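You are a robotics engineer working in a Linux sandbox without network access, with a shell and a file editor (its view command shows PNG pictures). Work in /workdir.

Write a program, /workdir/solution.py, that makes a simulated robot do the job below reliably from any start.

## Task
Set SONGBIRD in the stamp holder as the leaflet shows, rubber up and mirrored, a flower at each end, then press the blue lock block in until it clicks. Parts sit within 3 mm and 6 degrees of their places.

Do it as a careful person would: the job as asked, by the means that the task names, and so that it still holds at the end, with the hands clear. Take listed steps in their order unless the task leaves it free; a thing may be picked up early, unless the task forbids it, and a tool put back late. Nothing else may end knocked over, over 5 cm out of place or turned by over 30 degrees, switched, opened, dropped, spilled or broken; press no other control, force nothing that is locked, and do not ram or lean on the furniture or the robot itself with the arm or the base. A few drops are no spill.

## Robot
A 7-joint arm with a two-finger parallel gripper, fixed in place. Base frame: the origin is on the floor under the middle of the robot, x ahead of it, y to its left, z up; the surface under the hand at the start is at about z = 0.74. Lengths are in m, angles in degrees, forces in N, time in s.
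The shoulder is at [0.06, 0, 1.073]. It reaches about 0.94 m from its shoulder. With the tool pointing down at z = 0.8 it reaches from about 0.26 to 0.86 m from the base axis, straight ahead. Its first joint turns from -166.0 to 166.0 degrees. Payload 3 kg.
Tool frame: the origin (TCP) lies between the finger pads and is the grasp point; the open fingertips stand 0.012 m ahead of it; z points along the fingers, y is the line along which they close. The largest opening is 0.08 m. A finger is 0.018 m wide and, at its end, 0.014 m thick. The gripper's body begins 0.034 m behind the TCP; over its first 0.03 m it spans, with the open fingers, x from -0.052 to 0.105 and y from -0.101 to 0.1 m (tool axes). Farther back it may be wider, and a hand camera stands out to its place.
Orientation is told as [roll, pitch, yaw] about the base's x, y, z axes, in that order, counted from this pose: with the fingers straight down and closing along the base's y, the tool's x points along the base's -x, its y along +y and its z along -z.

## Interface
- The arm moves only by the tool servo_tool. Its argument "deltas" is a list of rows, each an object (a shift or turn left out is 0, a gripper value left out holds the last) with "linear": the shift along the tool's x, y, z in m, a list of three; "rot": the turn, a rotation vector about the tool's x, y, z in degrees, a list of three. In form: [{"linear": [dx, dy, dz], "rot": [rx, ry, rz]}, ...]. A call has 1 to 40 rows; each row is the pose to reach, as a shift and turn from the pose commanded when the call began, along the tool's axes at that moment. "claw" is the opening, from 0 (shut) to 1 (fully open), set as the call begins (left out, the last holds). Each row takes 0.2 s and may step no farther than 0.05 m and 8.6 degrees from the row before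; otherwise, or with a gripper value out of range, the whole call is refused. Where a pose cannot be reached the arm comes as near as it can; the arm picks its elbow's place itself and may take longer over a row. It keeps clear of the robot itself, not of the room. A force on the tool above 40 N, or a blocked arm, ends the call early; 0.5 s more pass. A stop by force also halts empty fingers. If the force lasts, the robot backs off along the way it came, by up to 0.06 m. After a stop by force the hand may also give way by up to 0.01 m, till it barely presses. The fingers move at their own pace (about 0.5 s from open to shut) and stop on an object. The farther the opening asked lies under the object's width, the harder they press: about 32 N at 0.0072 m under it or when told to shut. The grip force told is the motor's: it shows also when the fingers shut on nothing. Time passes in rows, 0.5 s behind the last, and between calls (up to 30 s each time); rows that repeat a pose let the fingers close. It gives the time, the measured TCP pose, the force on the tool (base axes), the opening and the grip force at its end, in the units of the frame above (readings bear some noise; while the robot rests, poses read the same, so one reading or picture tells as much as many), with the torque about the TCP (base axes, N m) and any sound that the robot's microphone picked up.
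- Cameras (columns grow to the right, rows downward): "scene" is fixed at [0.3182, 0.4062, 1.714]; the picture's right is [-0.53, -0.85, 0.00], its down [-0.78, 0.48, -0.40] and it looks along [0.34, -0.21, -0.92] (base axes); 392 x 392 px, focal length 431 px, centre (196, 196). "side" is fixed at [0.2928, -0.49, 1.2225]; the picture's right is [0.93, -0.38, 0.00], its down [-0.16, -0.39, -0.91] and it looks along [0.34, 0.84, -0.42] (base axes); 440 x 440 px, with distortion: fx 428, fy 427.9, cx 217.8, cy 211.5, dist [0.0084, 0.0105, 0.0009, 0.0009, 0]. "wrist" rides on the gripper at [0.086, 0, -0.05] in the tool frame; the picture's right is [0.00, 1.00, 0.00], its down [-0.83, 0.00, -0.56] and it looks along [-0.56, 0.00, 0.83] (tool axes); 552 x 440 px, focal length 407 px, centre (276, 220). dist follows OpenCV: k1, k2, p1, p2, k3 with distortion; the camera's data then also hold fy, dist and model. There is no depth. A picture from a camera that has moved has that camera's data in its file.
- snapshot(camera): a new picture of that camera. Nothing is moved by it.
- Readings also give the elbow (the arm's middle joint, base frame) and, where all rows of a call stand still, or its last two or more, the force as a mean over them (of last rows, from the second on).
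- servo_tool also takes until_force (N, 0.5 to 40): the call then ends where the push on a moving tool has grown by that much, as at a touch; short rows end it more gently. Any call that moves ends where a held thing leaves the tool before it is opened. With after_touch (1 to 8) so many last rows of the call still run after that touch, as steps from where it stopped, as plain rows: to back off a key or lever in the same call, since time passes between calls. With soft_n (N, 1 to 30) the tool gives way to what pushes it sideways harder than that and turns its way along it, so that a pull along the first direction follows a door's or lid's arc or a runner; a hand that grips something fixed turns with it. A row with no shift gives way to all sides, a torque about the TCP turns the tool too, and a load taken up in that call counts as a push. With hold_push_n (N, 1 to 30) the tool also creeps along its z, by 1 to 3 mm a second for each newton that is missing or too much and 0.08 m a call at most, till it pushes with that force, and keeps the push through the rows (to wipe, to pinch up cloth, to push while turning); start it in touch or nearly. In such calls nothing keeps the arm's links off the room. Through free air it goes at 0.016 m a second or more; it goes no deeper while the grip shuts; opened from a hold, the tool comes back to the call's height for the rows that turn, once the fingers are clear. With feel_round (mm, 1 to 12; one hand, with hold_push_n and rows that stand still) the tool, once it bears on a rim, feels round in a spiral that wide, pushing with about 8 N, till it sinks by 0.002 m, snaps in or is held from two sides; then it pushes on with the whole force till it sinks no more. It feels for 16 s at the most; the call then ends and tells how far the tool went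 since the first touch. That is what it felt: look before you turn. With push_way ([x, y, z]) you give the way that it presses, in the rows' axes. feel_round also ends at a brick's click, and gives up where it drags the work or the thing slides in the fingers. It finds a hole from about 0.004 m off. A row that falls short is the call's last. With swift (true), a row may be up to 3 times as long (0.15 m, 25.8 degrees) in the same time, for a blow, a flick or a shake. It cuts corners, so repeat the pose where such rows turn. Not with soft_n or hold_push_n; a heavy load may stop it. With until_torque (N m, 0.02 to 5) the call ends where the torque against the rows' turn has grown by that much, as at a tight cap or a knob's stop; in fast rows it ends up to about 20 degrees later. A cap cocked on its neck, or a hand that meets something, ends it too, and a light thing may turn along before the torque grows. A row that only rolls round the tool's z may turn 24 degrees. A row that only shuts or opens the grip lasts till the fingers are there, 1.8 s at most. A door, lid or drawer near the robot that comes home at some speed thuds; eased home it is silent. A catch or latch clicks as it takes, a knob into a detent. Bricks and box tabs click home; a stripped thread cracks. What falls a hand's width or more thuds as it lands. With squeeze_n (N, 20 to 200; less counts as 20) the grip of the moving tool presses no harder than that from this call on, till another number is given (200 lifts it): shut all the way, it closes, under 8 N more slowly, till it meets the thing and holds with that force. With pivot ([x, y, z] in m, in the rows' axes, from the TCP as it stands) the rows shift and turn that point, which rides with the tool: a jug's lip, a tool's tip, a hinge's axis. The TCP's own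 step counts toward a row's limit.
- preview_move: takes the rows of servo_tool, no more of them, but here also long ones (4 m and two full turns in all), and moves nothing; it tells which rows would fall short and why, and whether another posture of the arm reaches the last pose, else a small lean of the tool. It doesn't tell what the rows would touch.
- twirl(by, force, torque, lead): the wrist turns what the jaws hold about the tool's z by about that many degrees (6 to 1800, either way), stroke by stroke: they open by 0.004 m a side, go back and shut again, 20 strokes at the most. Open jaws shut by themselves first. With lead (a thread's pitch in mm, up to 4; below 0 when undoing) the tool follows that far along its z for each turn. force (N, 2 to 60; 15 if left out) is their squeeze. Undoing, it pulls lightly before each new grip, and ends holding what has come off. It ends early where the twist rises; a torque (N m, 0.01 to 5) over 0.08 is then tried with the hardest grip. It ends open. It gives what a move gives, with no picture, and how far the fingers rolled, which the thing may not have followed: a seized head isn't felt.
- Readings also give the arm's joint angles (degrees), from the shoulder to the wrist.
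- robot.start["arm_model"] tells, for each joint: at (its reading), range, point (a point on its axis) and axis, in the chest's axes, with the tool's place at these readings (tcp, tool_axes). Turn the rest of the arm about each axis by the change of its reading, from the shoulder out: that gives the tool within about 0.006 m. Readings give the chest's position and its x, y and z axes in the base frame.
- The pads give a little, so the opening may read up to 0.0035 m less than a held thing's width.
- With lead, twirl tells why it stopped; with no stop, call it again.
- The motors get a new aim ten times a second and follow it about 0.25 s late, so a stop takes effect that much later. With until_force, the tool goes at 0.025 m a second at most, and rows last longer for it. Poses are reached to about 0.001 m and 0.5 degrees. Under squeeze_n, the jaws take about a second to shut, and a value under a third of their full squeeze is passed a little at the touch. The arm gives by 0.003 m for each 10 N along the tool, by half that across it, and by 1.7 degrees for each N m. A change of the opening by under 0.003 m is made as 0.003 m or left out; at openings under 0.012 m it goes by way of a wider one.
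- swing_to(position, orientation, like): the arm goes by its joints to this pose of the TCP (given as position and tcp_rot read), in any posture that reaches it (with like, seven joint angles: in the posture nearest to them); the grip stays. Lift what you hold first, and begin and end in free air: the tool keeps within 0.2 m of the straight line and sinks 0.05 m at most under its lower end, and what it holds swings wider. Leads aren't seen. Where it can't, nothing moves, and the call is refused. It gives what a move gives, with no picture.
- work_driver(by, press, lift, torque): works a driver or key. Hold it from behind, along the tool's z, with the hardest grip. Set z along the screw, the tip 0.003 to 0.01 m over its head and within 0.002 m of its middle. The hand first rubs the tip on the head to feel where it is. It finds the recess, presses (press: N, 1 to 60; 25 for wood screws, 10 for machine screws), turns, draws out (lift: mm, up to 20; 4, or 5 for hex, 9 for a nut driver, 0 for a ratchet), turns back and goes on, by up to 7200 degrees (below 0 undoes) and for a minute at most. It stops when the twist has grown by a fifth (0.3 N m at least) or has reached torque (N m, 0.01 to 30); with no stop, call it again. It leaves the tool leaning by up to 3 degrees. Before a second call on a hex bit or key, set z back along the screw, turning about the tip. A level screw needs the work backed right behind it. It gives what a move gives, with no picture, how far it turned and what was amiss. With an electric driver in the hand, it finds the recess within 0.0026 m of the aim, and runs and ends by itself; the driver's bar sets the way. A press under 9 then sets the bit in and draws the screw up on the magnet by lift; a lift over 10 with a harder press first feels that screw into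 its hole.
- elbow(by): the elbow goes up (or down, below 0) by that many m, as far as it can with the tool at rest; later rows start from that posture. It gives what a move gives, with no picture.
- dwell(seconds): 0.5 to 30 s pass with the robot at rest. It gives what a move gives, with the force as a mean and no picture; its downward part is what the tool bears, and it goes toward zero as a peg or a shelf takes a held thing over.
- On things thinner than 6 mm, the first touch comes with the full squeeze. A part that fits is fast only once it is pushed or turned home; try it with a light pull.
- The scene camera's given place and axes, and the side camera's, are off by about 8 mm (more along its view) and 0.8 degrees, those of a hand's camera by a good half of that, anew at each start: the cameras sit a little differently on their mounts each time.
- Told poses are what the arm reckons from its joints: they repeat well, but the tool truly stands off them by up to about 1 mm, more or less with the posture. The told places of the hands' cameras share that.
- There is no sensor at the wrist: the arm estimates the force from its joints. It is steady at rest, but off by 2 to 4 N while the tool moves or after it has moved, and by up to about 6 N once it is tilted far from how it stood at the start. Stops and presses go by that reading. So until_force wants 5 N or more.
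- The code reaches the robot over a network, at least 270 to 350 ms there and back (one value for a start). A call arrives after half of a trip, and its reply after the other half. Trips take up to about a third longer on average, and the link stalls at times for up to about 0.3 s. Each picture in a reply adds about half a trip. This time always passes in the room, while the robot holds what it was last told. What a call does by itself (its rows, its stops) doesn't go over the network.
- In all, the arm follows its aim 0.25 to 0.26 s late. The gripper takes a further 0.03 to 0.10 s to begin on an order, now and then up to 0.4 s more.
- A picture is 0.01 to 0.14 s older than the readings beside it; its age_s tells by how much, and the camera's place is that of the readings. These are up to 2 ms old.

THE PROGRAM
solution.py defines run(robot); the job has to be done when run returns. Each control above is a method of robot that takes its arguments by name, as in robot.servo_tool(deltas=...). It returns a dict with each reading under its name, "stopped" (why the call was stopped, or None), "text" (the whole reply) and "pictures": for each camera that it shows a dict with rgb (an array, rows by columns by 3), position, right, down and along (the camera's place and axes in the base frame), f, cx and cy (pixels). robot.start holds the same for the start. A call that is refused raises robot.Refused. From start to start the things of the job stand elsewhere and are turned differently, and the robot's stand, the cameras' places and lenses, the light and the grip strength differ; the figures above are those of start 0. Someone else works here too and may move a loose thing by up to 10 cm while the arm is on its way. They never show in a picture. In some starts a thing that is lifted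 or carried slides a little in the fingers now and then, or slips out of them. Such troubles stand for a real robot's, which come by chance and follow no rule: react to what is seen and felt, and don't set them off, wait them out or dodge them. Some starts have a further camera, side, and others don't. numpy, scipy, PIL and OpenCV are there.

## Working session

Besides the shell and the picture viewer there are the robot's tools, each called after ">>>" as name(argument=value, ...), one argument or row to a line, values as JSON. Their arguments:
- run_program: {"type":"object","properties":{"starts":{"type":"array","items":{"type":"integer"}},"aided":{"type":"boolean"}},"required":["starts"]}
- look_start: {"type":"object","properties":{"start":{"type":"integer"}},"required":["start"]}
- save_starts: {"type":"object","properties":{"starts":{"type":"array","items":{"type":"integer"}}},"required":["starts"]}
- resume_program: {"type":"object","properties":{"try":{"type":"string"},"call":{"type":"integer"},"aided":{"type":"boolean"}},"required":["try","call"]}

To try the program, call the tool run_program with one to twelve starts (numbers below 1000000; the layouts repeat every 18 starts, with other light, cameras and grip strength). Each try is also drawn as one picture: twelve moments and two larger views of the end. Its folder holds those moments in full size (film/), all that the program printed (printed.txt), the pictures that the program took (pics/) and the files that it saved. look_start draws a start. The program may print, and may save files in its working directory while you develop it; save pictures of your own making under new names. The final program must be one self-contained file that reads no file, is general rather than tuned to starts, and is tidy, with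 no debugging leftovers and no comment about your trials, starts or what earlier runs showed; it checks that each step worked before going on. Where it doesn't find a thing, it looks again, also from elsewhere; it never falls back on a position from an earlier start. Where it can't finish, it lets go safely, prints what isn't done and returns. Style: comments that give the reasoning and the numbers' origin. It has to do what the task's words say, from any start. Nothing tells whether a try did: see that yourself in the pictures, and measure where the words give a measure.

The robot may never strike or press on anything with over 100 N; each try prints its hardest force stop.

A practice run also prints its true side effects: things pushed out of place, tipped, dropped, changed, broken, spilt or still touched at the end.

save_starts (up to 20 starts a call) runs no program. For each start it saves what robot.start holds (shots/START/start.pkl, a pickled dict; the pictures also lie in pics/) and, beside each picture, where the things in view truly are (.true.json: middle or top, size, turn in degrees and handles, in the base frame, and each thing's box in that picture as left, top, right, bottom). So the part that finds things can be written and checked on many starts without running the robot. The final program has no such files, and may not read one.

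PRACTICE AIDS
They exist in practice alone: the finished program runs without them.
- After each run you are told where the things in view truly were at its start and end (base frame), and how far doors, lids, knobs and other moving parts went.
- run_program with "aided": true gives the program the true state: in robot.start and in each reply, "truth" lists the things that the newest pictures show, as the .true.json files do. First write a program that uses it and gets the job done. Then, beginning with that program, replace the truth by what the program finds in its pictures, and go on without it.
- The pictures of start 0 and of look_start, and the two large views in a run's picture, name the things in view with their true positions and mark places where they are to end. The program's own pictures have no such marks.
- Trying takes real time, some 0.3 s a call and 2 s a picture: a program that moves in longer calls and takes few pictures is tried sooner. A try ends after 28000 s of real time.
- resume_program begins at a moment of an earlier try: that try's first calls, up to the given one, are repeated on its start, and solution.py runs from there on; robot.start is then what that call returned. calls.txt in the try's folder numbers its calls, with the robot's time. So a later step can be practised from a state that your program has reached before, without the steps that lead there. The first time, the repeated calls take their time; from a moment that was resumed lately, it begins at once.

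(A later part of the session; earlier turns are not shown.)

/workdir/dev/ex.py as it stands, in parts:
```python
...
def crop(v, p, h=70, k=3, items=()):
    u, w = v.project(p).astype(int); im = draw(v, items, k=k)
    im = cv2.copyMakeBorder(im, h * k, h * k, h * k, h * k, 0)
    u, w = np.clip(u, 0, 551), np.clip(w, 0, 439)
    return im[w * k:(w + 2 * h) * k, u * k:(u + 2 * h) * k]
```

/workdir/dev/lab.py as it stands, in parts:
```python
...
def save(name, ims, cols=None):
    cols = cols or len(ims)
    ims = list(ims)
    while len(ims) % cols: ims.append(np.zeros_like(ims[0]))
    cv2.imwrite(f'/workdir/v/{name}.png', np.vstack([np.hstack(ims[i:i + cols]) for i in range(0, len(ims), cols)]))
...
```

>>> run_program(
  starts=[180180,180847,181514,182181,182848,183515,184182,184849,185516],
  aided=false,
)

```text
start 180180: the program ran to its end; ended at 603 s after 350 calls; force stops 0; side effects: none; picture: runs/032_start180180/film.png
truly, at the start (base frame, m): brass stamp holder middle [0.534, 0.271, 0.762], turned -125.0 degrees; flower block middle [0.632, 0.567, 0.762], turned 100.0 degrees; letter d block middle [0.75, 0.419, 0.762], turned 171.0 degrees; letter r block middle [0.624, 0.045, 0.762], turned -4.0 degrees; letter i block middle [0.682, 0.53, 0.762], turned 23.0 degrees; letter b block middle [0.796, 0.181, 0.762], turned 118.0 degrees; letter g block middle [0.804, 0.016, 0.762], turned -174.0 degrees; letter n block middle [0.662, 0.384, 0.762], turned -59.0 degrees; letter o block middle [0.643, 0.105, 0.762], turned -89.0 degrees; letter s block middle [0.69, 0.489, 0.762], turned -72.0 degrees; flower block middle [0.665, 0.021, 0.762], turned -79.0 degrees; blue lock block middle [0.684, -0.077, 0.761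], turned -13.0 degrees; letter e block middle [0.723, 0.06, 0.762], turned -89.0 degrees
truly, at the end (base frame, m): brass stamp holder middle [0.56, 0.271, 0.763], turned -106.0 degrees; flower block middle [0.542, 0.209, 0.78], turned 74.0 degrees; letter d block middle [0.579, 0.338, 0.78], turned -106.0 degrees; letter r block middle [0.575, 0.321, 0.78], turned -106.0 degrees; letter i block middle [0.571, 0.307, 0.78], turned -107.0 degrees; letter b block middle [0.566, 0.294, 0.78], turned -107.0 degrees; letter g block middle [0.562, 0.276, 0.78], turned -107.0 degrees; letter n block middle [0.557, 0.259, 0.78], turned -106.0 degrees; letter o block middle [0.552, 0.242, 0.78], turned -107.0 degrees; letter s block middle [0.547, 0.225, 0.78], turned -106.0 degrees; flower block middle [0.584, 0.354, 0.78], turned -106.0 degrees; blue lock block middle [0.537, 0.191, 0.779], turned 74.0 degrees; word stamp project board middle [0.673, 0.27, 0.747], turned -90.0 degrees; letter a block middle [0.643, 0.495, 0.762], turned -90.0 degrees; letter t block middle [0.723, 0.6, 0.762], turned -94.0 degrees; letter e block middle [0.723, 0.06, 0.762], turned -89.0 degrees
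Done: SONGBIRD is set and the lock block has clicked.

start 180847: the program ran to its end; ended at 714 s after 407 calls; force stops 0; side effects: none; picture: runs/032_start180847/film.png
truly, at the start (base frame, m): brass stamp holder middle [0.586, 0.165, 0.762], turned 176.0 degrees; flower block middle [0.643, 0.455, 0.762], turned -93.0 degrees; letter d block middle [0.756, 0.329, 0.762], turned 133.0 degrees; letter r block middle [0.643, -0.055, 0.762], turned -91.0 degrees; letter i block middle [0.819, 0.431, 0.762], turned 31.0 degrees; letter b block middle [0.809, 0.008, 0.762], turned -81.0 degrees; letter g block middle [0.825, -0.12, 0.762], turned 99.0 degrees; letter n block middle [0.707, 0.276, 0.762], turned 53.0 degrees; letter o block middle [0.629, -0.016, 0.762], turned -63.0 degrees; letter s block middle [0.723, 0.38, 0.762], turned -94.0 degrees; flower block middle [0.629, -0.144, 0.762], turned 89.0 degrees; blue lock block middle [0.762, -0.247, 0.761], turned 74.0 degrees; letter a block middle [0.643, 0.395, 0.762], turned -90.0 degrees
truly, at the end (base frame, m): brass stamp holder middle [0.625, 0.163, 0.763], turned 175.0 degrees; flower block middle [0.711, 0.156, 0.78], turned -5.0 degrees; letter d block middle [0.694, 0.158, 0.78], turned 176.0 degrees; letter r block middle [0.677, 0.159, 0.78], turned 176.0 degrees; letter i block middle [0.662, 0.16, 0.78], turned 176.0 degrees; letter b block middle [0.648, 0.161, 0.78], turned 175.0 degrees; letter g block middle [0.63, 0.163, 0.78], turned 176.0 degrees; letter n block middle [0.613, 0.164, 0.78], turned 175.0 degrees; letter o block middle [0.595, 0.166, 0.78], turned 175.0 degrees; letter s block middle [0.578, 0.167, 0.78], turned 175.0 degrees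; flower block middle [0.562, 0.168, 0.78], turned 175.0 degrees; blue lock block middle [0.542, 0.17, 0.779], turned 175.0 degrees; word stamp project board middle [0.673, 0.17, 0.747], turned -90.0 degrees; letter a block middle [0.643, 0.395, 0.762], turned -90.0 degrees; word stamp leaflet middle [0.943, 0.17, 0.873], turned -90.0 degrees; letter e block middle [0.723, -0.04, 0.762], turned -89.0 degrees
lock slipped out of the fingers
Done: SONGBIRD is set and the lock block has clicked.

start 181514: the program ran to its end; ended at 556 s after 327 calls; force stops 0; side effects: none; picture: runs/032_start181514/film.png
truly, at the start (base frame, m): brass stamp holder middle [0.463, 0.403, 0.763], turned 141.0 degrees; flower block middle [0.324, 0.683, 0.762], turned 115.0 degrees; letter d block middle [0.514, 0.554, 0.762], turned 48.0 degrees; letter r block middle [0.667, 0.301, 0.762], turned -46.0 degrees; letter i block middle [0.421, 0.766, 0.762], turned -128.0 degrees; letter b block middle [0.638, 0.475, 0.762], turned 65.0 degrees; letter g block middle [0.755, 0.326, 0.762], turned -43.0 degrees; letter n block middle [0.457, 0.56, 0.762], turned -25.0 degrees; letter o block middle [0.642, 0.357, 0.762], turned 23.0 degrees; letter s block middle [0.451, 0.673, 0.762], turned 96.0 degrees; flower block middle [0.719, 0.283, 0.762], turned -71.0 degrees; blue lock block middle [0.86, 0.278, 0.761], turned -110.0 degrees; word stamp project board middle [0.529, 0.482, 0.747], turned -45.0 degrees; letter a block middle [0.349, 0.621, 0.762], turned -45.0 degrees; letter e block middle [0.713, 0.368, 0.762], turned -44.0 degrees
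truly, at the end (base frame, m): brass stamp holder middle [0.464, 0.403, 0.763], turned 141.0 degrees; flower block middle [0.414, 0.443, 0.78], turned 141.0 degrees; letter d block middle [0.518, 0.359, 0.78], turned 141.0 degrees; letter r block middle [0.504, 0.37, 0.78], turned 141.0 degrees; letter i block middle [0.493, 0.379, 0.78], turned 141.0 degrees; letter b block middle [0.482, 0.388, 0.78], turned 141.0 degrees; letter g block middle [0.468, 0.399, 0.78], turned 141.0 degrees; letter n block middle [0.454, 0.41, 0.78], turned 141.0 degrees; letter o block middle [0.44, 0.421, 0.78], turned 141.0 degrees; letter s block middle [0.427, 0.433, 0.78], turned 141.0 degrees; flower block middle [0.531, 0.348, 0.78], turned -39.0 degrees; blue lock block middle [0.399, 0.455, 0.779], turned 141.0 degrees; word stamp project board middle [0.529, 0.482, 0.747], turned -45.0 degrees; letter e block middle [0.713, 0.369, 0.762], turned -44.0 degrees; letter a block middle [0.349, 0.621, 0.762], turned -45.0 degrees
Done: SONGBIRD is set and the lock block has clicked.

start 182181: the program ran to its end; ended at 568 s after 343 calls; force stops 0; side effects: none; picture: runs/032_start182181/film.png
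truly, at the start (base frame, m): brass stamp holder middle [0.613, 0.127, 0.762], turned -23.0 degrees; flower block middle [0.718, 0.394, 0.762], turned -166.0 degrees; letter d block middle [0.772, 0.199, 0.762], turned 73.0 degrees; letter r block middle [0.693, -0.105, 0.762], turned -91.0 degrees; letter i block middle [0.773, 0.39, 0.762], turned -87.0 degrees; letter b block middle [0.74, 0.01, 0.762], turned 147.0 degrees; letter g block middle [0.799, -0.142, 0.762], turned -157.0 degrees; letter n block middle [0.721, 0.25, 0.762], turned 18.0 degrees; letter o block middle [0.678, -0.016, 0.762], turned 31.0 degrees; letter s block middle [0.773, 0.33, 0.762], turned -94.0 degrees; flower block middle [0.722, -0.17, 0.762], turned -50.0 degrees; blue lock block middle [0.807, -0.277, 0.761], turned -15.0 degrees
truly, at the end (base frame, m): brass stamp holder middle [0.613, 0.127, 0.762], turned -23.0 degrees; flower block middle [0.671, 0.103, 0.78], turned 157.0 degrees; letter d block middle [0.548, 0.154, 0.778], turned -23.0 degrees; letter r block middle [0.564, 0.147, 0.778], turned -23.0 degrees; letter i block middle [0.577, 0.142, 0.779], turned -23.0 degrees; letter b block middle [0.59, 0.136, 0.779], turned -23.0 degrees; letter g block middle [0.607, 0.13, 0.779], turned -23.0 degrees; letter n block middle [0.623, 0.123, 0.779], turned -23.0 degrees; letter o block middle [0.639, 0.115, 0.779], turned -23.0 degrees; letter s block middle [0.656, 0.108, 0.78], turned -23.0 degrees; flower block middle [0.533, 0.161, 0.778], turned -23.0 degrees; blue lock block middle [0.689, 0.095, 0.779], turned 157.0 degrees; word stamp project board middle [0.723, 0.12, 0.747], turned -90.0 degrees; letter a block middle [0.693, 0.345, 0.762], turned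 -90.0 degrees; letter e block middle [0.773, -0.09, 0.762], turned -89.0 degrees
N slipped out of the fingers
Done: SONGBIRD is set and the lock block has clicked.

start 182848: the program ran to its end; ended at 594 s after 335 calls; force stops 0; side effects: none; picture: runs/032_start182848/film.png
truly, at the start (base frame, m): brass stamp holder middle [0.478, 0.34, 0.762], turned -119.0 degrees; flower block middle [0.384, 0.639, 0.762], turned -21.0 degrees; letter d block middle [0.552, 0.526, 0.762], turned -21.0 degrees; letter r block middle [0.772, 0.249, 0.762], turned -95.0 degrees; letter i block middle [0.477, 0.651, 0.762], turned -62.0 degrees; letter b block middle [0.715, 0.365, 0.762], turned 82.0 degrees; letter g block middle [0.856, 0.265, 0.762], turned 152.0 degrees; letter n block middle [0.501, 0.555, 0.762], turned -66.0 degrees; letter o block middle [0.646, 0.325, 0.762], turned -121.0 degrees; letter s block middle [0.517, 0.615, 0.762], turned 103.0 degrees; flower block middle [0.783, 0.19, 0.762], turned -43.0 degrees; blue lock block middle [0.871, 0.214, 0.761], turned -45.0 degrees; letter a block middle [0.424, 0.552, 0.762], turned -45.0 degrees; word stamp project board middle [0.604, 0.413, 0.747], turned -45.0 degrees
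truly, at the end (base frame, m): brass stamp holder middle [0.452, 0.314, 0.76], turned -124.0 degrees; flower block middle [0.5, 0.385, 0.782], turned 56.0 degrees; letter d block middle [0.491, 0.371, 0.781], turned -124.0 degrees; letter r block middle [0.481, 0.357, 0.78], turned -124.0 degrees; letter i block middle [0.473, 0.345, 0.779], turned -124.0 degrees; letter b block middle [0.465, 0.333, 0.779], turned -124.0 degrees; letter g block middle [0.455, 0.319, 0.778], turned -124.0 degrees; letter n block middle [0.446, 0.304, 0.777], turned -124.0 degrees; letter o block middle [0.436, 0.29, 0.775], turned -124.0 degrees; letter s block middle [0.426, 0.274, 0.774], turned -124.0 degrees; flower block middle [0.416, 0.262, 0.773], turned -124.0 degrees; blue lock block middle [0.405, 0.245, 0.772], turned -124.0 degrees; word stamp project board middle [0.604, 0.413, 0.747], turned -45.0 degrees; letter e block middle [0.787, 0.299, 0.762], turned -44.0 degrees; letter a block middle [0.424, 0.552, 0.762], turned -45.0 degrees; word stamp leaflet middle [0.789, 0.616, 0.873], turned -46.0 degrees
Done: SONGBIRD is set and the lock block has clicked.

start 183515: the program ran to its end; ended at 529 s after 324 calls; force stops 0; side effects: none; picture: runs/032_start183515/film.png
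truly, at the start (base frame, m): brass stamp holder middle [0.45, 0.419, 0.763], turned -59.0 degrees; flower block middle [0.33, 0.677, 0.762], turned -118.0 degrees; letter d block middle [0.537, 0.583, 0.762], turned 95.0 degrees; letter r block middle [0.67, 0.31, 0.762], turned -46.0 degrees; letter i block middle [0.371, 0.69, 0.762], turned 1.0 degrees; letter b block middle [0.638, 0.41, 0.762], turned 55.0 degrees; letter g block middle [0.741, 0.338, 0.762], turned 76.0 degrees; letter n block middle [0.402, 0.619, 0.762], turned -20.0 degrees; letter o block middle [0.567, 0.438, 0.762], turned 137.0 degrees; letter s block middle [0.419, 0.674, 0.762], turned -49.0 degrees; flower block middle [0.713, 0.267, 0.762], turned -43.0 degrees; blue lock block middle [0.809, 0.321, 0.761], turned -138.0 degrees; word stamp project board middle [0.532, 0.49, 0.747], turned -45.0 degrees
truly, at the end (base frame, m): brass stamp holder middle [0.451, 0.42, 0.763], turned -59.0 degrees; flower block middle [0.483, 0.364, 0.78], turned -59.0 degrees; letter d block middle [0.415, 0.48, 0.78], turned -59.0 degrees; letter r block middle [0.424, 0.465, 0.78], turned -59.0 degrees; letter i block middle [0.431, 0.452, 0.78], turned -59.0 degrees; letter b block middle [0.439, 0.44, 0.78], turned -59.0 degrees; letter g block middle [0.448, 0.425, 0.78], turned -59.0 degrees; letter n block middle [0.457, 0.41, 0.78], turned -59.0 degrees; letter o block middle [0.466, 0.394, 0.78], turned -59.0 degrees; letter s block middle [0.476, 0.379, 0.78], turned -59.0 degrees; flower block middle [0.407, 0.494, 0.78], turned 121.0 degrees; blue lock block middle [0.493, 0.348, 0.779], turned 121.0 degrees; word stamp project board middle [0.533, 0.49, 0.747], turned -45.0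 degrees; letter a block middle [0.352, 0.628, 0.762], turned -45.0 degrees; word stamp leaflet middle [0.723, 0.681, 0.873], turned -45.0 degrees; letter e block middle [0.716, 0.377, 0.762], turned -44.0 degrees
Done: SONGBIRD is set and the lock block has clicked.

start 184182: the program ran to its end; ended at 682 s after 403 calls; force stops 0; side effects: none; picture: runs/032_start184182/film.png
truly, at the start (base frame, m): brass stamp holder middle [0.567, 0.25, 0.763], turned 43.0 degrees; flower block middle [0.64, 0.491, 0.762], turned -33.0 degrees; letter d block middle [0.759, 0.292, 0.762], turned 77.0 degrees; letter r block middle [0.67, -0.026, 0.762], turned 44.0 degrees; letter i block middle [0.808, 0.465, 0.762], turned 41.0 degrees; letter b block middle [0.742, 0.084, 0.762], turned -123.0 degrees; letter g block middle [0.797, -0.088, 0.762], turned -137.0 degrees; letter n block middle [0.666, 0.384, 0.762], turned 96.0 degrees; letter o block middle [0.63, 0.091, 0.762], turned 39.0 degrees; letter s block middle [0.711, 0.431, 0.762], turned -93.0 degrees; flower block middle [0.653, -0.12, 0.762], turned 99.0 degrees; blue lock block middle [0.768, -0.17, 0.761], turned -123.0 degrees
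truly, at the end (base frame, m): brass stamp holder middle [0.567, 0.25, 0.763], turned 43.0 degrees; flower block middle [0.504, 0.191, 0.78], turned 43.0 degrees; letter d block middle [0.517, 0.202, 0.78], turned 43.0 degrees; letter r block middle [0.529, 0.214, 0.78], turned 43.0 degrees; letter i block middle [0.54, 0.224, 0.78], turned 43.0 degrees; letter b block middle [0.55, 0.234, 0.78], turned 43.0 degrees; letter g block middle [0.563, 0.247, 0.78], turned 43.0 degrees; letter n block middle [0.576, 0.258, 0.78], turned 43.0 degrees; letter o block middle [0.589, 0.271, 0.78], turned 43.0 degrees; letter s block middle [0.602, 0.283, 0.78], turned 43.0 degrees; flower block middle [0.614, 0.294, 0.78], turned 43.0 degrees; blue lock block middle [0.627, 0.307, 0.779], turned 43.0 degrees; word stamp project board middle [0.666, 0.22, 0.747], turned -89.0 degrees; letter a block middle [0.63, 0.444, 0.762], turned -89.0 degrees; letter e block middle [0.721, 0.011, 0.762], turned -88.0 degrees; word stamp leaflet middle [0.945, 0.152, 0.873], turned -89.0 degrees
flower slipped out of the fingers
B slipped out of the fingers
the place for B is not free
Done: SONGBIRD is set and the lock block has clicked.

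start 184849: the program ran to its end; ended at 615 s after 350 calls; force stops 0; side effects: none; picture: runs/032_start184849/film.png
truly, at the start (base frame, m): brass stamp holder middle [0.526, 0.237, 0.762], turned 11.0 degrees; flower block middle [0.654, 0.491, 0.762], turned -46.0 degrees; letter d block middle [0.747, 0.342, 0.762], turned -165.0 degrees; letter r block middle [0.623, 0.027, 0.762], turned 39.0 degrees; letter i block middle [0.723, 0.49, 0.762], turned -87.0 degrees; letter b block middle [0.761, 0.138, 0.762], turned -6.0 degrees; letter g block middle [0.813, -0.059, 0.762], turned 48.0 degrees; letter n block middle [0.678, 0.338, 0.762], turned -122.0 degrees; letter o block middle [0.644, 0.102, 0.762], turned -51.0 degrees; letter s block middle [0.748, 0.435, 0.762], turned -85.0 degrees; flower block middle [0.664, -0.044, 0.762], turned 34.0 degrees; blue lock block middle [0.741, -0.157, 0.761], turned 32.0 degrees; word stamp project board middle [0.673, 0.22, 0.747], turned -90.0 degrees; letter a block middle [0.643, 0.445, 0.762], turned -90.0 degrees
truly, at the end (base frame, m): brass stamp holder middle [0.555, 0.239, 0.762], turned 12.0 degrees; flower block middle [0.47, 0.221, 0.778], turned 12.0 degrees; letter d block middle [0.486, 0.225, 0.778], turned 11.0 degrees; letter r block middle [0.503, 0.228, 0.778], turned 11.0 degrees; letter i block middle [0.518, 0.231, 0.778], turned 12.0 degrees; letter b block middle [0.531, 0.235, 0.779], turned 12.0 degrees; letter g block middle [0.549, 0.238, 0.779], turned 12.0 degrees; letter n block middle [0.566, 0.242, 0.779], turned 12.0 degrees; letter o block middle [0.584, 0.246, 0.779], turned 12.0 degrees; letter s block middle [0.602, 0.249, 0.78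], turned 12.0 degrees; flower block middle [0.617, 0.253, 0.78], turned 12.0 degrees; blue lock block middle [0.636, 0.256, 0.779], turned -168.0 degrees; letter a block middle [0.643, 0.445, 0.762], turned -90.0 degrees; word stamp project board middle [0.673, 0.22, 0.747], turned -90.0 degrees; letter t block middle [0.723, 0.55, 0.762], turned -94.0 degrees; letter e block middle [0.723, 0.01, 0.762], turned -89.0 degrees
Done: SONGBIRD is set and the lock block has clicked.

start 185516: the program ran to its end; ended at 585 s after 333 calls; force stops 0; side effects: none; picture: runs/032_start185516/film.png
truly, at the start (base frame, m): brass stamp holder middle [0.551, 0.263, 0.762], turned 142.0 degrees; flower block middle [0.62, 0.525, 0.762], turned 82.0 degrees; letter d block middle [0.732, 0.318, 0.762], turned -57.0 degrees; letter r block middle [0.643, -0.005, 0.762], turned -91.0 degrees; letter i block middle [0.69, 0.495, 0.762], turned -50.0 degrees; letter b block middle [0.738, 0.181, 0.762], turned 70.0 degrees; letter g block middle [0.704, -0.039, 0.762], turned 60.0 degrees; letter n block middle [0.643, 0.385, 0.762], turned -93.0 degrees; letter o block middle [0.672, 0.043, 0.762], turned 37.0 degrees; letter s block middle [0.699, 0.418, 0.762], turned 28.0 degrees; flower block middle [0.646, -0.041, 0.762], turned -58.0 degrees; blue lock block middle [0.8, -0.072, 0.761], turned 169.0 degrees; letter e block middle [0.723, 0.01, 0.762], turned -89.0 degrees
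truly, at the end (base frame, m): brass stamp holder middle [0.593, 0.267, 0.763], turned 132.0 degrees; flower block middle [0.651, 0.203, 0.78], turned 132.0 degrees; letter d block middle [0.64, 0.215, 0.78], turned 132.0 degrees; letter r block middle [0.628, 0.228, 0.78], turned 132.0 degrees; letter i block middle [0.619, 0.239, 0.78], turned 132.0 degrees; letter b block middle [0.609, 0.249, 0.78], turned 132.0 degrees; letter g block middle [0.598, 0.262, 0.78], turned 132.0 degrees; letter n block middle [0.586, 0.275, 0.78], turned 132.0 degrees; letter o block middle [0.574, 0.288, 0.78], turned 132.0 degrees; letter s block middle [0.562, 0.302, 0.78], turned 132.0 degrees; flower block middle [0.552, 0.314, 0.78], turned -48.0 degrees; blue lock block middle [0.538, 0.329, 0.779], turned 132.0 degrees; word stamp project board middle [0.673, 0.22, 0.747], turned -90.0 degrees; letter a block middle [0.643, 0.445, 0.762], turned -90.0 degrees; word stamp leaflet middle [0.943, 0.22, 0.873], turned -90.0 degrees; letter e block middle [0.723, 0.01, 0.762], turned -89.0 degrees
Done: SONGBIRD is set and the lock block has clicked.
```

>>> run_program(
  starts=[186183,186850,187517,188184,188851,189518,190185,190852,191519],
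  aided=false,
)

```text
start 186183: the program ran to its end; ended at 585 s after 334 calls; force stops 0; side effects: none; picture: runs/033_start186183/film.png
truly, at the start (base frame, m): brass stamp holder middle [0.541, 0.109, 0.762], turned 51.0 degrees; flower block middle [0.637, 0.434, 0.762], turned 19.0 degrees; letter d block middle [0.689, 0.282, 0.762], turned 143.0 degrees; letter r block middle [0.62, -0.069, 0.762], turned -136.0 degrees; letter i block middle [0.688, 0.423, 0.762], turned -164.0 degrees; letter b block middle [0.725, 0.002, 0.762], turned -108.0 degrees; letter g block middle [0.723, -0.178, 0.762], turned 22.0 degrees; letter n block middle [0.653, 0.274, 0.762], turned -4.0 degrees; letter o block middle [0.663, -0.051, 0.762], turned -166.0 degrees; letter s block middle [0.683, 0.325, 0.762], turned -79.0 degrees; flower block middle [0.667, -0.157, 0.762], turned 22.0 degrees; blue lock block middle [0.697, -0.28, 0.761], turned -70.0 degrees; word stamp project board middle [0.673, 0.12, 0.747], turned -90.0 degrees; letter e block middle [0.723, -0.09, 0.762], turned -89.0 degrees; letter a block middle [0.643, 0.345, 0.762], turned -90.0 degrees
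truly, at the end (base frame, m): brass stamp holder middle [0.541, 0.109, 0.762], turned 51.0 degrees; flower block middle [0.486, 0.042, 0.778], turned 52.0 degrees; letter d block middle [0.497, 0.054, 0.778], turned 52.0 degrees; letter r block middle [0.507, 0.068, 0.778], turned 51.0 degrees; letter i block middle [0.516, 0.08, 0.778], turned 51.0 degrees; letter b block middle [0.525, 0.091, 0.779], turned 51.0 degrees; letter g block middle [0.537, 0.104, 0.779], turned 51.0 degrees; letter n block middle [0.547, 0.118, 0.779], turned 51.0 degrees; letter o block middle [0.559, 0.132, 0.78], turned 51.0 degrees; letter s block middle [0.57, 0.146, 0.78], turned 51.0 degrees; flower block middle [0.58, 0.158, 0.78], turned 51.0 degrees; blue lock block middle [0.592, 0.174, 0.78], turned -129.0 degrees; word stamp project board middle [0.673, 0.12, 0.747], turned -90.0 degrees; letter e block middle [0.723, -0.09, 0.762], turned -89.0 degrees; letter a block middle [0.643, 0.345, 0.762], turned -90.0 degrees; word stamp leaflet middle [0.943, 0.12, 0.873], turned -90.0 degrees
Done: SONGBIRD is set and the lock block has clicked.

start 186850: the program ran to its end; ended at 630 s after 381 calls; force stops 0; side effects: none; picture: runs/033_start186850/film.png
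truly, at the start (base frame, m): brass stamp holder middle [0.536, 0.122, 0.763], turned -107.0 degrees; flower block middle [0.621, 0.428, 0.762], turned 10.0 degrees; letter d block middle [0.751, 0.255, 0.762], turned -85.0 degrees; letter r block middle [0.676, -0.108, 0.762], turned 3.0 degrees; letter i block middle [0.695, 0.407, 0.762], turned -150.0 degrees; letter b block middle [0.71, 0.04, 0.762], turned -26.0 degrees; letter g block middle [0.759, -0.151, 0.762], turned -152.0 degrees; letter n block middle [0.667, 0.235, 0.762], turned -153.0 degrees; letter o block middle [0.637, -0.071, 0.762], turned -170.0 degrees; letter s block middle [0.811, 0.301, 0.762], turned 4.0 degrees; flower block middle [0.622, -0.157, 0.762], turned 40.0 degrees; blue lock block middle [0.745, -0.201, 0.761], turned 44.0 degrees
truly, at the end (base frame, m): brass stamp holder middle [0.562, 0.122, 0.763], turned -107.0 degrees; flower block middle [0.587, 0.204, 0.78], turned 73.0 degrees; letter d block middle [0.582, 0.188, 0.78], turned -107.0 degrees; letter r block middle [0.577, 0.172, 0.78], turned -107.0 degrees; letter i block middle [0.573, 0.158, 0.78], turned -107.0 degrees; letter b block middle [0.568, 0.144, 0.78], turned -107.0 degrees; letter g block middle [0.563, 0.127, 0.78], turned -107.0 degrees; letter n block middle [0.558, 0.11, 0.78], turned -107.0 degrees; letter o block middle [0.553, 0.093, 0.78], turned -107.0 degrees; letter s block middle [0.548, 0.076, 0.78], turned -107.0 degrees; flower block middle [0.543, 0.061, 0.78], turned 73.0 degrees; blue lock block middle [0.537, 0.042, 0.779], turned 73.0 degrees; word stamp project board middle [0.673, 0.12, 0.747], turned -90.0 degrees; letter a block middle [0.643, 0.345, 0.762], turned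 -90.0 degrees; word stamp leaflet middle [0.945, 0.129, 0.873], turned -89.0 degrees; letter e block middle [0.723, -0.09, 0.762], turned -89.0 degrees
R slipped out of the fingers
I slipped out of the fingers
B is not where it was
Done: SONGBIRD is set and the lock block has clicked.

start 187517: the program ran to its end; ended at 648 s after 368 calls; force stops 0; side effects: none; picture: runs/033_start187517/film.png
truly, at the start (base frame, m): brass stamp holder middle [0.552, 0.277, 0.763], turned 112.0 degrees; flower block middle [0.643, 0.555, 0.762], turned -93.0 degrees; letter d block middle [0.771, 0.33, 0.762], turned -171.0 degrees; letter r block middle [0.659, 0.049, 0.762], turned -64.0 degrees; letter i block middle [0.735, 0.53, 0.762], turned -102.0 degrees; letter b block middle [0.81, 0.125, 0.762], turned -133.0 degrees; letter g block middle [0.812, -0.041, 0.762], turned 128.0 degrees; letter n block middle [0.658, 0.41, 0.762], turned -100.0 degrees; letter o block middle [0.635, 0.091, 0.762], turned 42.0 degrees; letter s block middle [0.715, 0.468, 0.762], turned 4.0 degrees; flower block middle [0.689, -0.01, 0.762], turned -78.0 degrees; blue lock block middle [0.721, -0.127, 0.761], turned -174.0 degrees; letter e block middle [0.723, 0.06, 0.762], turned -89.0 degrees; yellow stamped t-shirt middle [0.539, -0.433, 0.77], its own corners (two of the hem, then the upper outer ends) [[0.504, -0.422, 0.742], [0.514, -0.364, 0.742], [0.495, -0.401, 0.763], [0.574, -0.433, 0.741]], the middle of its top edge [0.572, -0.37, 0.742], 21% lying open
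truly, at the end (base frame, m): brass stamp holder middle [0.552, 0.277, 0.763], turned 112.0 degrees; flower block middle [0.529, 0.336, 0.78], turned -69.0 degrees; letter d block middle [0.578, 0.212, 0.78], turned 111.0 degrees; letter r block middle [0.571, 0.228, 0.78], turned 111.0 degrees; letter i block middle [0.566, 0.242, 0.78], turned 112.0 degrees; letter b block middle [0.561, 0.255, 0.78], turned 112.0 degrees; letter g block middle [0.555, 0.272, 0.78], turned 112.0 degrees; letter n block middle [0.548, 0.289, 0.78], turned 111.0 degrees; letter o block middle [0.541, 0.305, 0.78], turned 111.0 degrees; letter s block middle [0.535, 0.321, 0.78], turned 111.0 degrees; flower block middle [0.584, 0.197, 0.78], turned -69.0 degrees; blue lock block middle [0.522, 0.354, 0.779], turned 112.0 degrees; word stamp project board middle [0.673, 0.27, 0.747], turned -90.0 degrees; letter e block middle [0.723, 0.06, 0.762], turned -89.0 degrees; letter a block middle [0.643, 0.495, 0.762], turned -90.0 degrees; word stamp leaflet middle [0.951, 0.262, 0.873], turned -90.0 degrees
Done: SONGBIRD is set and the lock block has clicked.

start 188184: the program ran to its end; ended at 595 s after 350 calls; force stops 0; side effects: none; picture: runs/033_start188184/film.png
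truly, at the start (base frame, m): brass stamp holder middle [0.52, 0.146, 0.762], turned 87.0 degrees; flower block middle [0.632, 0.46, 0.762], turned -92.0 degrees; letter d block middle [0.794, 0.247, 0.762], turned 105.0 degrees; letter r block middle [0.648, -0.068, 0.762], turned -17.0 degrees; letter i block middle [0.732, 0.441, 0.762], turned 145.0 degrees; letter b block middle [0.682, 0.003, 0.762], turned -79.0 degrees; letter g block middle [0.688, -0.158, 0.762], turned 128.0 degrees; letter n block middle [0.66, 0.34, 0.762], turned -134.0 degrees; letter o block middle [0.637, 0.01, 0.762], turned -88.0 degrees; letter s block middle [0.787, 0.36, 0.762], turned -96.0 degrees; flower block middle [0.639, -0.11, 0.762], turned -87.0 degrees; blue lock block middle [0.753, -0.24, 0.761], turned -119.0 degrees; letter a block middle [0.633, 0.4, 0.762], turned -89.0 degrees; word stamp project board middle [0.665, 0.175, 0.747], turned -89.0 degrees
truly, at the end (base frame, m): brass stamp holder middle [0.519, 0.146, 0.762], turned 87.0 degrees; flower block middle [0.521, 0.209, 0.779], turned -93.0 degrees; letter d block middle [0.514, 0.076, 0.779], turned 87.0 degrees; letter r block middle [0.515, 0.093, 0.779], turned 87.0 degrees; letter i block middle [0.516, 0.107, 0.779], turned 87.0 degrees; letter b block middle [0.517, 0.122, 0.779], turned 87.0 degrees; letter g block middle [0.517, 0.14, 0.779], turned 87.0 degrees; letter n block middle [0.518, 0.157, 0.779], turned 87.0 degrees; letter o block middle [0.519, 0.176, 0.779], turned 87.0 degrees; letter s block middle [0.52, 0.193, 0.779], turned 87.0 degrees; flower block middle [0.513, 0.059, 0.779], turned -93.0 degrees; blue lock block middle [0.522, 0.228, 0.779], turned -93.0 degrees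; word stamp project board middle [0.665, 0.175, 0.747], turned -89.0 degrees; letter a block middle [0.633, 0.4, 0.762], turned -89.0 degrees; letter e block middle [0.718, -0.034, 0.762], turned -88.0 degrees; word stamp leaflet middle [0.943, 0.17, 0.873], turned -90.0 degrees
Done: SONGBIRD is set and the lock block has clicked.

start 188851: the program ran to its end; ended at 680 s after 395 calls; force stops 0; side effects: none; picture: runs/033_start188851/film.png
truly, at the start (base frame, m): brass stamp holder middle [0.446, 0.433, 0.763], turned -38.0 degrees; flower block middle [0.31, 0.67, 0.762], turned -48.0 degrees; letter d block middle [0.52, 0.605, 0.762], turned -77.0 degrees; letter r block middle [0.685, 0.309, 0.762], turned -9.0 degrees; letter i block middle [0.441, 0.792, 0.762], turned -126.0 degrees; letter b block middle [0.65, 0.436, 0.762], turned -18.0 degrees; letter g block middle [0.777, 0.299, 0.762], turned -149.0 degrees; letter n block middle [0.443, 0.548, 0.762], turned -148.0 degrees; letter o block middle [0.631, 0.373, 0.762], turned 56.0 degrees; letter s block middle [0.487, 0.721, 0.762], turned -63.0 degrees; flower block middle [0.735, 0.213, 0.762], turned -97.0 degrees; blue lock block middle [0.808, 0.255, 0.761], turned -168.0 degrees; letter e block middle [0.716, 0.377, 0.762], turned -44.0 degrees; word stamp project board middle [0.532, 0.49, 0.747], turned -45.0 degrees
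truly, at the end (base frame, m): brass stamp holder middle [0.447, 0.434, 0.763], turned -38.0 degrees; flower block middle [0.497, 0.395, 0.78], turned -38.0 degrees; letter d block middle [0.391, 0.477, 0.78], turned -38.0 degrees; letter r block middle [0.405, 0.466, 0.78], turned -38.0 degrees; letter i block middle [0.416, 0.457, 0.78], turned -38.0 degrees; letter b block middle [0.428, 0.448, 0.78], turned -38.0 degrees; letter g block middle [0.442, 0.437, 0.78], turned -38.0 degrees; letter n block middle [0.456, 0.426, 0.78], turned -38.0 degrees; letter o block middle [0.471, 0.416, 0.78], turned -38.0 degrees; letter s block middle [0.485, 0.405, 0.78], turned -38.0 degrees; flower block middle [0.378, 0.487, 0.78], turned -38.0 degrees; blue lock block middle [0.512, 0.383, 0.779], turned 142.0 degrees; word stamp project board middle [0.533, 0.49, 0.747], turned -45.0 degrees; letter a block middle [0.352, 0.628, 0.762], turned -45.0 degrees; letter t block middle [0.335, 0.759, 0.762], turned -49.0 degrees; letter e block middle [0.716, 0.377, 0.762], turned -44.0 degrees
R slipped out of the fingers
I slipped out of the fingers
Done: SONGBIRD is set and the lock block has clicked.

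start 189518: the program ran to its end; ended at 595 s after 354 calls; force stops 0; side effects: none; picture: runs/033_start189518/film.png
truly, at the start (base frame, m): brass stamp holder middle [0.548, 0.157, 0.763], turned 124.0 degrees; flower block middle [0.641, 0.462, 0.762], turned -95.0 degrees; letter d block middle [0.794, 0.348, 0.762], turned 97.0 degrees; letter r block middle [0.639, -0.053, 0.762], turned -173.0 degrees; letter i block middle [0.717, 0.424, 0.762], turned -86.0 degrees; letter b block middle [0.744, 0.06, 0.762], turned -10.0 degrees; letter g block middle [0.708, -0.145, 0.762], turned 80.0 degrees; letter n block middle [0.672, 0.265, 0.762], turned 20.0 degrees; letter o block middle [0.67, 0.008, 0.762], turned -156.0 degrees; letter s block middle [0.719, 0.385, 0.762], turned -96.0 degrees; flower block middle [0.656, -0.134, 0.762], turned -124.0 degrees; blue lock block middle [0.759, -0.234, 0.761], turned -143.0 degrees; yellow stamped t-shirt middle [0.539, -0.533, 0.77], its own corners (two of the hem, then the upper outer ends) [[0.504, -0.522, 0.742], [0.514, -0.464, 0.742], [0.495, -0.501, 0.763], [0.574, -0.533, 0.741]], the middle of its top edge [0.572, -0.47, 0.742], 21% lying open; letter e block middle [0.708, -0.035, 0.762], turned -91.0 degrees
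truly, at the end (base frame, m): brass stamp holder middle [0.578, 0.156, 0.763], turned 124.0 degrees; flower block middle [0.543, 0.207, 0.78], turned -55.0 degrees; letter d block middle [0.617, 0.098, 0.78], turned 124.0 degrees; letter r block middle [0.608, 0.112, 0.78], turned 124.0 degrees; letter i block middle [0.599, 0.124, 0.78], turned 124.0 degrees; letter b block middle [0.591, 0.136, 0.78], turned 124.0 degrees; letter g block middle [0.582, 0.151, 0.78], turned 125.0 degrees; letter n block middle [0.572, 0.165, 0.78], turned 125.0 degrees; letter o block middle [0.562, 0.179, 0.78], turned 125.0 degrees; letter s block middle [0.552, 0.194, 0.78], turned 125.0 degrees; flower block middle [0.627, 0.084, 0.78], turned -56.0 degrees; blue lock block middle [0.531, 0.224, 0.779], turned 125.0 degrees; word stamp project board middle [0.663, 0.176, 0.747], turned -92.0 degrees; letter e block middle [0.708, -0.035, 0.762], turned -91.0 degrees; letter a block middle [0.64, 0.402, 0.762], turned -92.0 degrees; word stamp leaflet middle [0.946, 0.207, 0.873], turned -89.0 degrees
Done: SONGBIRD is set and the lock block has clicked.

start 190185: the program ran to its end; ended at 517 s after 310 calls; force stops 0; side effects: none; picture: runs/033_start190185/film.png
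truly, at the start (base frame, m): brass stamp holder middle [0.666, 0.125, 0.763], turned 179.0 degrees; flower block middle [0.693, 0.355, 0.762], turned -93.0 degrees; letter d block middle [0.751, 0.201, 0.762], turned -101.0 degrees; letter r block middle [0.687, -0.17, 0.762], turned -107.0 degrees; letter i block middle [0.807, 0.318, 0.762], turned -14.0 degrees; letter b block middle [0.781, -0.042, 0.762], turned -165.0 degrees; letter g block middle [0.733, -0.192, 0.762], turned -10.0 degrees; letter n block middle [0.684, 0.189, 0.762], turned 57.0 degrees; letter o block middle [0.693, -0.095, 0.762], turned -89.0 degrees; letter s block middle [0.773, 0.28, 0.762], turned -94.0 degrees; flower block middle [0.693, -0.215, 0.762], turned -88.0 degrees; blue lock block middle [0.796, -0.247, 0.761], turned -179.0 degrees; letter a block middle [0.693, 0.295, 0.762], turned -90.0 degrees; letter t block middle [0.773, 0.4, 0.762], turned -94.0 degrees; word stamp project board middle [0.723, 0.07, 0.747], turned -90.0 degrees
truly, at the end (base frame, m): brass stamp holder middle [0.666, 0.125, 0.763], turned 179.0 degrees; flower block middle [0.603, 0.126, 0.78], turned 180.0 degrees; letter d block middle [0.736, 0.124, 0.78], turned 179.0 degrees; letter r block middle [0.718, 0.124, 0.78], turned 179.0 degrees; letter i block middle [0.703, 0.125, 0.78], turned 179.0 degrees; letter b block middle [0.689, 0.125, 0.78], turned 179.0 degrees; letter g block middle [0.672, 0.125, 0.78], turned 179.0 degrees; letter n block middle [0.654, 0.125, 0.78], turned 179.0 degrees; letter o block middle [0.637, 0.126, 0.78], turned 179.0 degrees; letter s block middle [0.619, 0.125, 0.78], turned 179.0 degrees; flower block middle [0.753, 0.124, 0.78], turned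 179.0 degrees; blue lock block middle [0.583, 0.126, 0.779], turned 180.0 degrees; word stamp project board middle [0.723, 0.07, 0.747], turned -90.0 degrees; letter e block middle [0.773, -0.14, 0.762], turned -89.0 degrees; word stamp leaflet middle [0.996, 0.1, 0.873], turned -91.0 degrees; letter a block middle [0.693, 0.295, 0.762], turned -90.0 degrees
O is not where it was
Done: SONGBIRD is set and the lock block has clicked.

start 190852: the program ran to its end; ended at 602 s after 335 calls; force stops 0; side effects: none; picture: runs/033_start190852/film.png
truly, at the start (base frame, m): brass stamp holder middle [0.541, 0.244, 0.763], turned -111.0 degrees; flower block middle [0.656, 0.5, 0.762], turned 127.0 degrees; letter d block middle [0.769, 0.306, 0.762], turned -3.0 degrees; letter r block middle [0.636, -0.012, 0.762], turned -103.0 degrees; letter i block middle [0.785, 0.463, 0.762], turned 157.0 degrees; letter b block middle [0.663, 0.043, 0.762], turned 107.0 degrees; letter g block middle [0.676, -0.059, 0.762], turned -91.0 degrees; letter n block middle [0.656, 0.398, 0.762], turned 88.0 degrees; letter o block middle [0.647, 0.128, 0.762], turned -24.0 degrees; letter s block middle [0.711, 0.412, 0.762], turned -5.0 degrees; flower block middle [0.63, -0.081, 0.762], turned -97.0 degrees; blue lock block middle [0.707, -0.131, 0.761], turned -161.0 degrees; yellow stamped t-shirt middle [0.539, -0.483, 0.77], its own corners (two of the hem, then the upper outer ends) [[0.504, -0.472, 0.742], [0.514, -0.414, 0.742], [0.495, -0.451, 0.763], [0.574, -0.483, 0.741]], the middle of its top edge [0.572, -0.42, 0.742], 21% lying open; letter e block middle [0.679, 0.001, 0.762], turned -92.0 degrees
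truly, at the end (base frame, m): brass stamp holder middle [0.541, 0.244, 0.763], turned -111.0 degrees; flower block middle [0.519, 0.184, 0.78], turned 69.0 degrees; letter d block middle [0.567, 0.309, 0.78], turned -111.0 degrees; letter r block middle [0.56, 0.293, 0.78], turned -111.0 degrees; letter i block middle [0.555, 0.279, 0.78], turned -111.0 degrees; letter b block middle [0.55, 0.265, 0.78], turned -111.0 degrees; letter g block middle [0.543, 0.249, 0.78], turned -111.0 degrees; letter n block middle [0.537, 0.232, 0.78], turned -111.0 degrees; letter o block middle [0.531, 0.216, 0.78], turned -111.0 degrees; letter s block middle [0.524, 0.2, 0.78], turned -111.0 degrees; flower block middle [0.572, 0.325, 0.78], turned -111.0 degrees; blue lock block middle [0.512, 0.167, 0.779], turned -111.0 degrees; word stamp project board middle [0.639, 0.213, 0.747], turned -93.0 degrees; letter a block middle [0.62, 0.439, 0.762], turned -93.0 degrees; word stamp leaflet middle [0.939, 0.264, 0.873], turned -86.0 degrees; letter e block middle [0.679, 0.001, 0.762], turned -92.0 degrees
Done: SONGBIRD is set and the lock block has clicked.

start 191519: the program ran to its end; ended at 553 s after 330 calls; force stops 0; side effects: none; picture: runs/033_start191519/film.png
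truly, at the start (base frame, m): brass stamp holder middle [0.557, 0.097, 0.763], turned 106.0 degrees; flower block middle [0.619, 0.397, 0.762], turned 164.0 degrees; letter d block middle [0.691, 0.222, 0.762], turned 78.0 degrees; letter r block middle [0.622, -0.125, 0.762], turned 1.0 degrees; letter i block middle [0.723, 0.39, 0.762], turned -87.0 degrees; letter b block middle [0.808, 0.001, 0.762], turned 81.0 degrees; letter g block middle [0.8, -0.16, 0.762], turned -82.0 degrees; letter n block middle [0.632, 0.24, 0.762], turned 1.0 degrees; letter o block middle [0.671, -0.022, 0.762], turned 5.0 degrees; letter s block middle [0.693, 0.329, 0.762], turned -150.0 degrees; flower block middle [0.622, -0.18, 0.762], turned -139.0 degrees; blue lock block middle [0.735, -0.285, 0.761], turned 35.0 degrees; word stamp project board middle [0.673, 0.12, 0.747], turned -90.0 degrees; letter a block middle [0.643, 0.345, 0.762], turned -90.0 degrees
truly, at the end (base frame, m): brass stamp holder middle [0.557, 0.097, 0.763], turned 106.0 degrees; flower block middle [0.582, 0.014, 0.78], turned 106.0 degrees; letter d block middle [0.577, 0.03, 0.78], turned 106.0 degrees; letter r block middle [0.572, 0.047, 0.78], turned 107.0 degrees; letter i block middle [0.567, 0.061, 0.78], turned 106.0 degrees; letter b block middle [0.564, 0.075, 0.78], turned 106.0 degrees; letter g block middle [0.559, 0.092, 0.78], turned 106.0 degrees; letter n block middle [0.554, 0.109, 0.78], turned 106.0 degrees; letter o block middle [0.549, 0.126, 0.78], turned 106.0 degrees; letter s block middle [0.544, 0.142, 0.78], turned 106.0 degrees; flower block middle [0.54, 0.158, 0.78], turned -74.0 degrees; blue lock block middle [0.534, 0.177, 0.779], turned -74.0 degrees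; word stamp project board middle [0.673, 0.12, 0.747], turned -90.0 degrees; letter e block middle [0.723, -0.09, 0.762], turned -89.0 degrees; word stamp leaflet middle [0.948, 0.143, 0.873], turned -91.0 degrees; letter a block middle [0.643, 0.345, 0.762], turned -90.0 degrees
flower is not where it was
Done: SONGBIRD is set and the lock block has clicked.
```

```bash
cd /workdir/runs; python3 - <<'EOF'
from PIL import Image, ImageDraw
import glob
ds = sorted(glob.glob('03[23]_start*'))
o = Image.new('RGB', (6*276, 3*330))
for i,d in enumerate(ds):
    im = Image.open(sorted(glob.glob(d+'/pics/*_wrist.png'))[-1]).convert('RGB')
    import numpy as np
    a = np.array(im).astype(int); red = (a[...,0] > 1.8*a[...,1]) & (a[...,0] > 60)
    cx = int(np.median(np.nonzero(red)[1])); x0 = min(max(cx-138,0), 552-276)
    im = im.crop((x0,0,x0+276,330))
    ImageDraw.Draw(im).text((5,5), d[9:], fill='yellow'); o.paste(im, (i%6*276, i//6*330))
o.save('/workdir/v/a.png')
EOF
for d in 03[23]_start*; do cmp -s $d/solution.py ../solution.py || echo differs $d; done; cat 03[23]_start*/printed.txt | sed 's/^[A-Za-z]* slipped/X slipped/; s/^[A-Za-z]* is not where/X is not where/' | sort | uniq -c; grep -l slipped 03[23]_start*/printed.txt | wc -l; ls /workdir
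```

```text
     18 Done: SONGBIRD is set and the lock block has clicked.
      3 X is not where it was
      8 X slipped out of the fingers
      1 the place for B is not free
5
dev
pics
runs
shots
solution.py
start0
v
```

View /workdir/v/a.png

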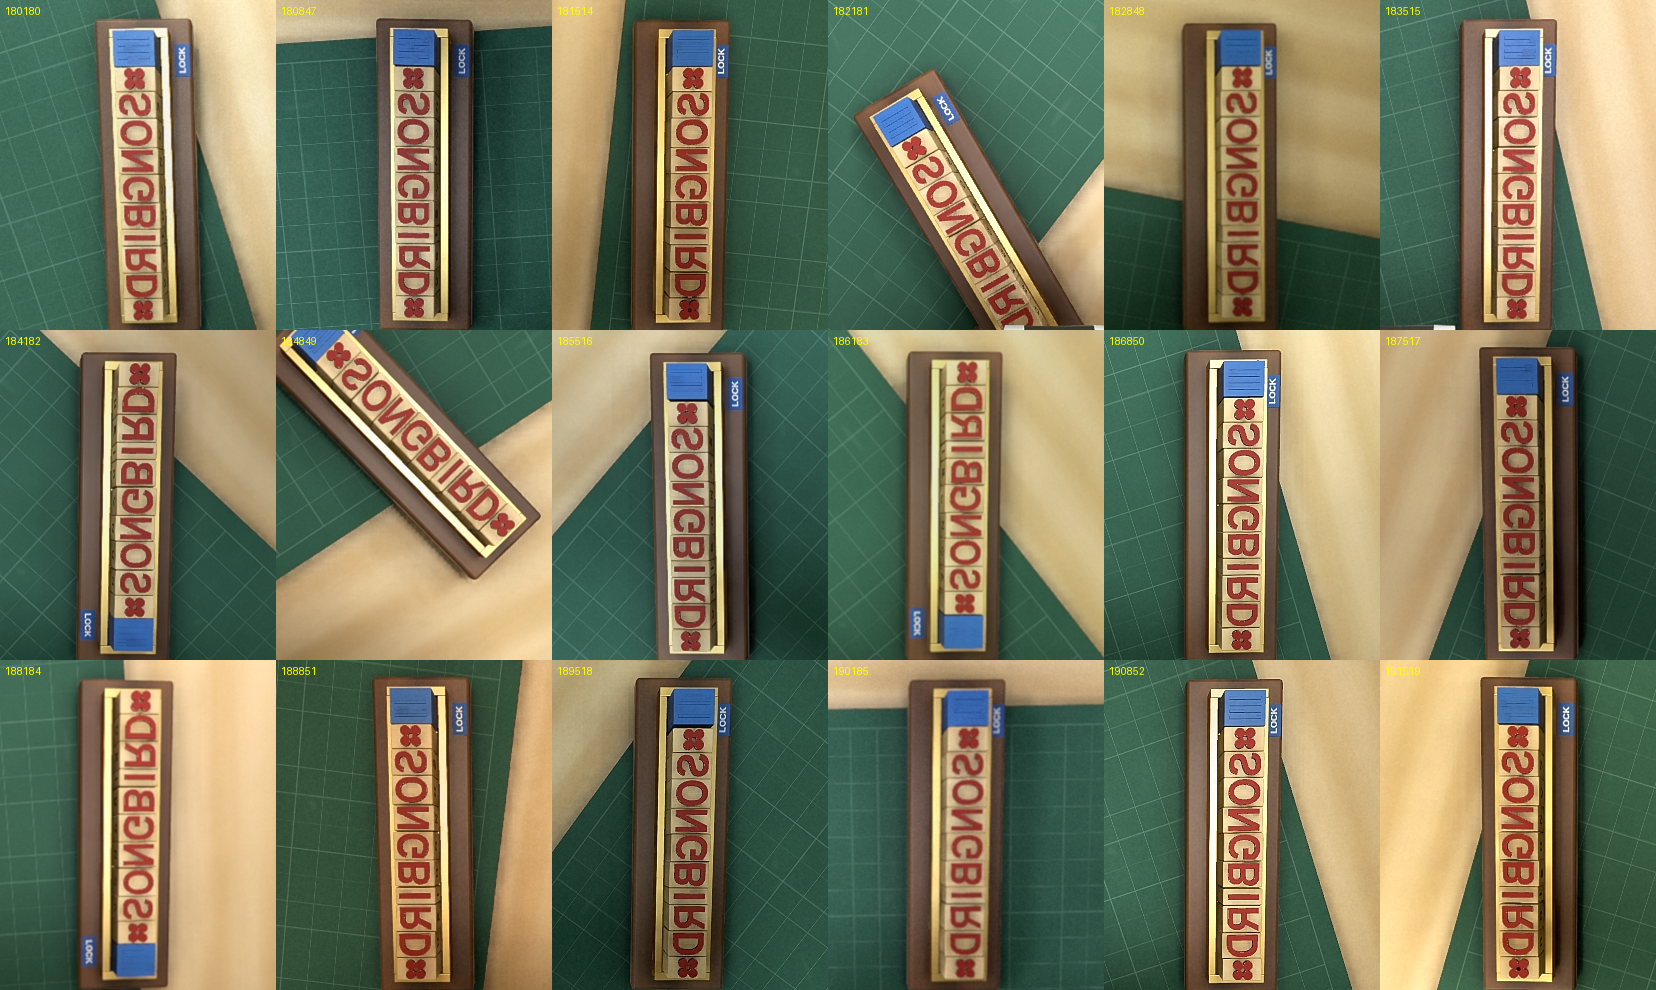

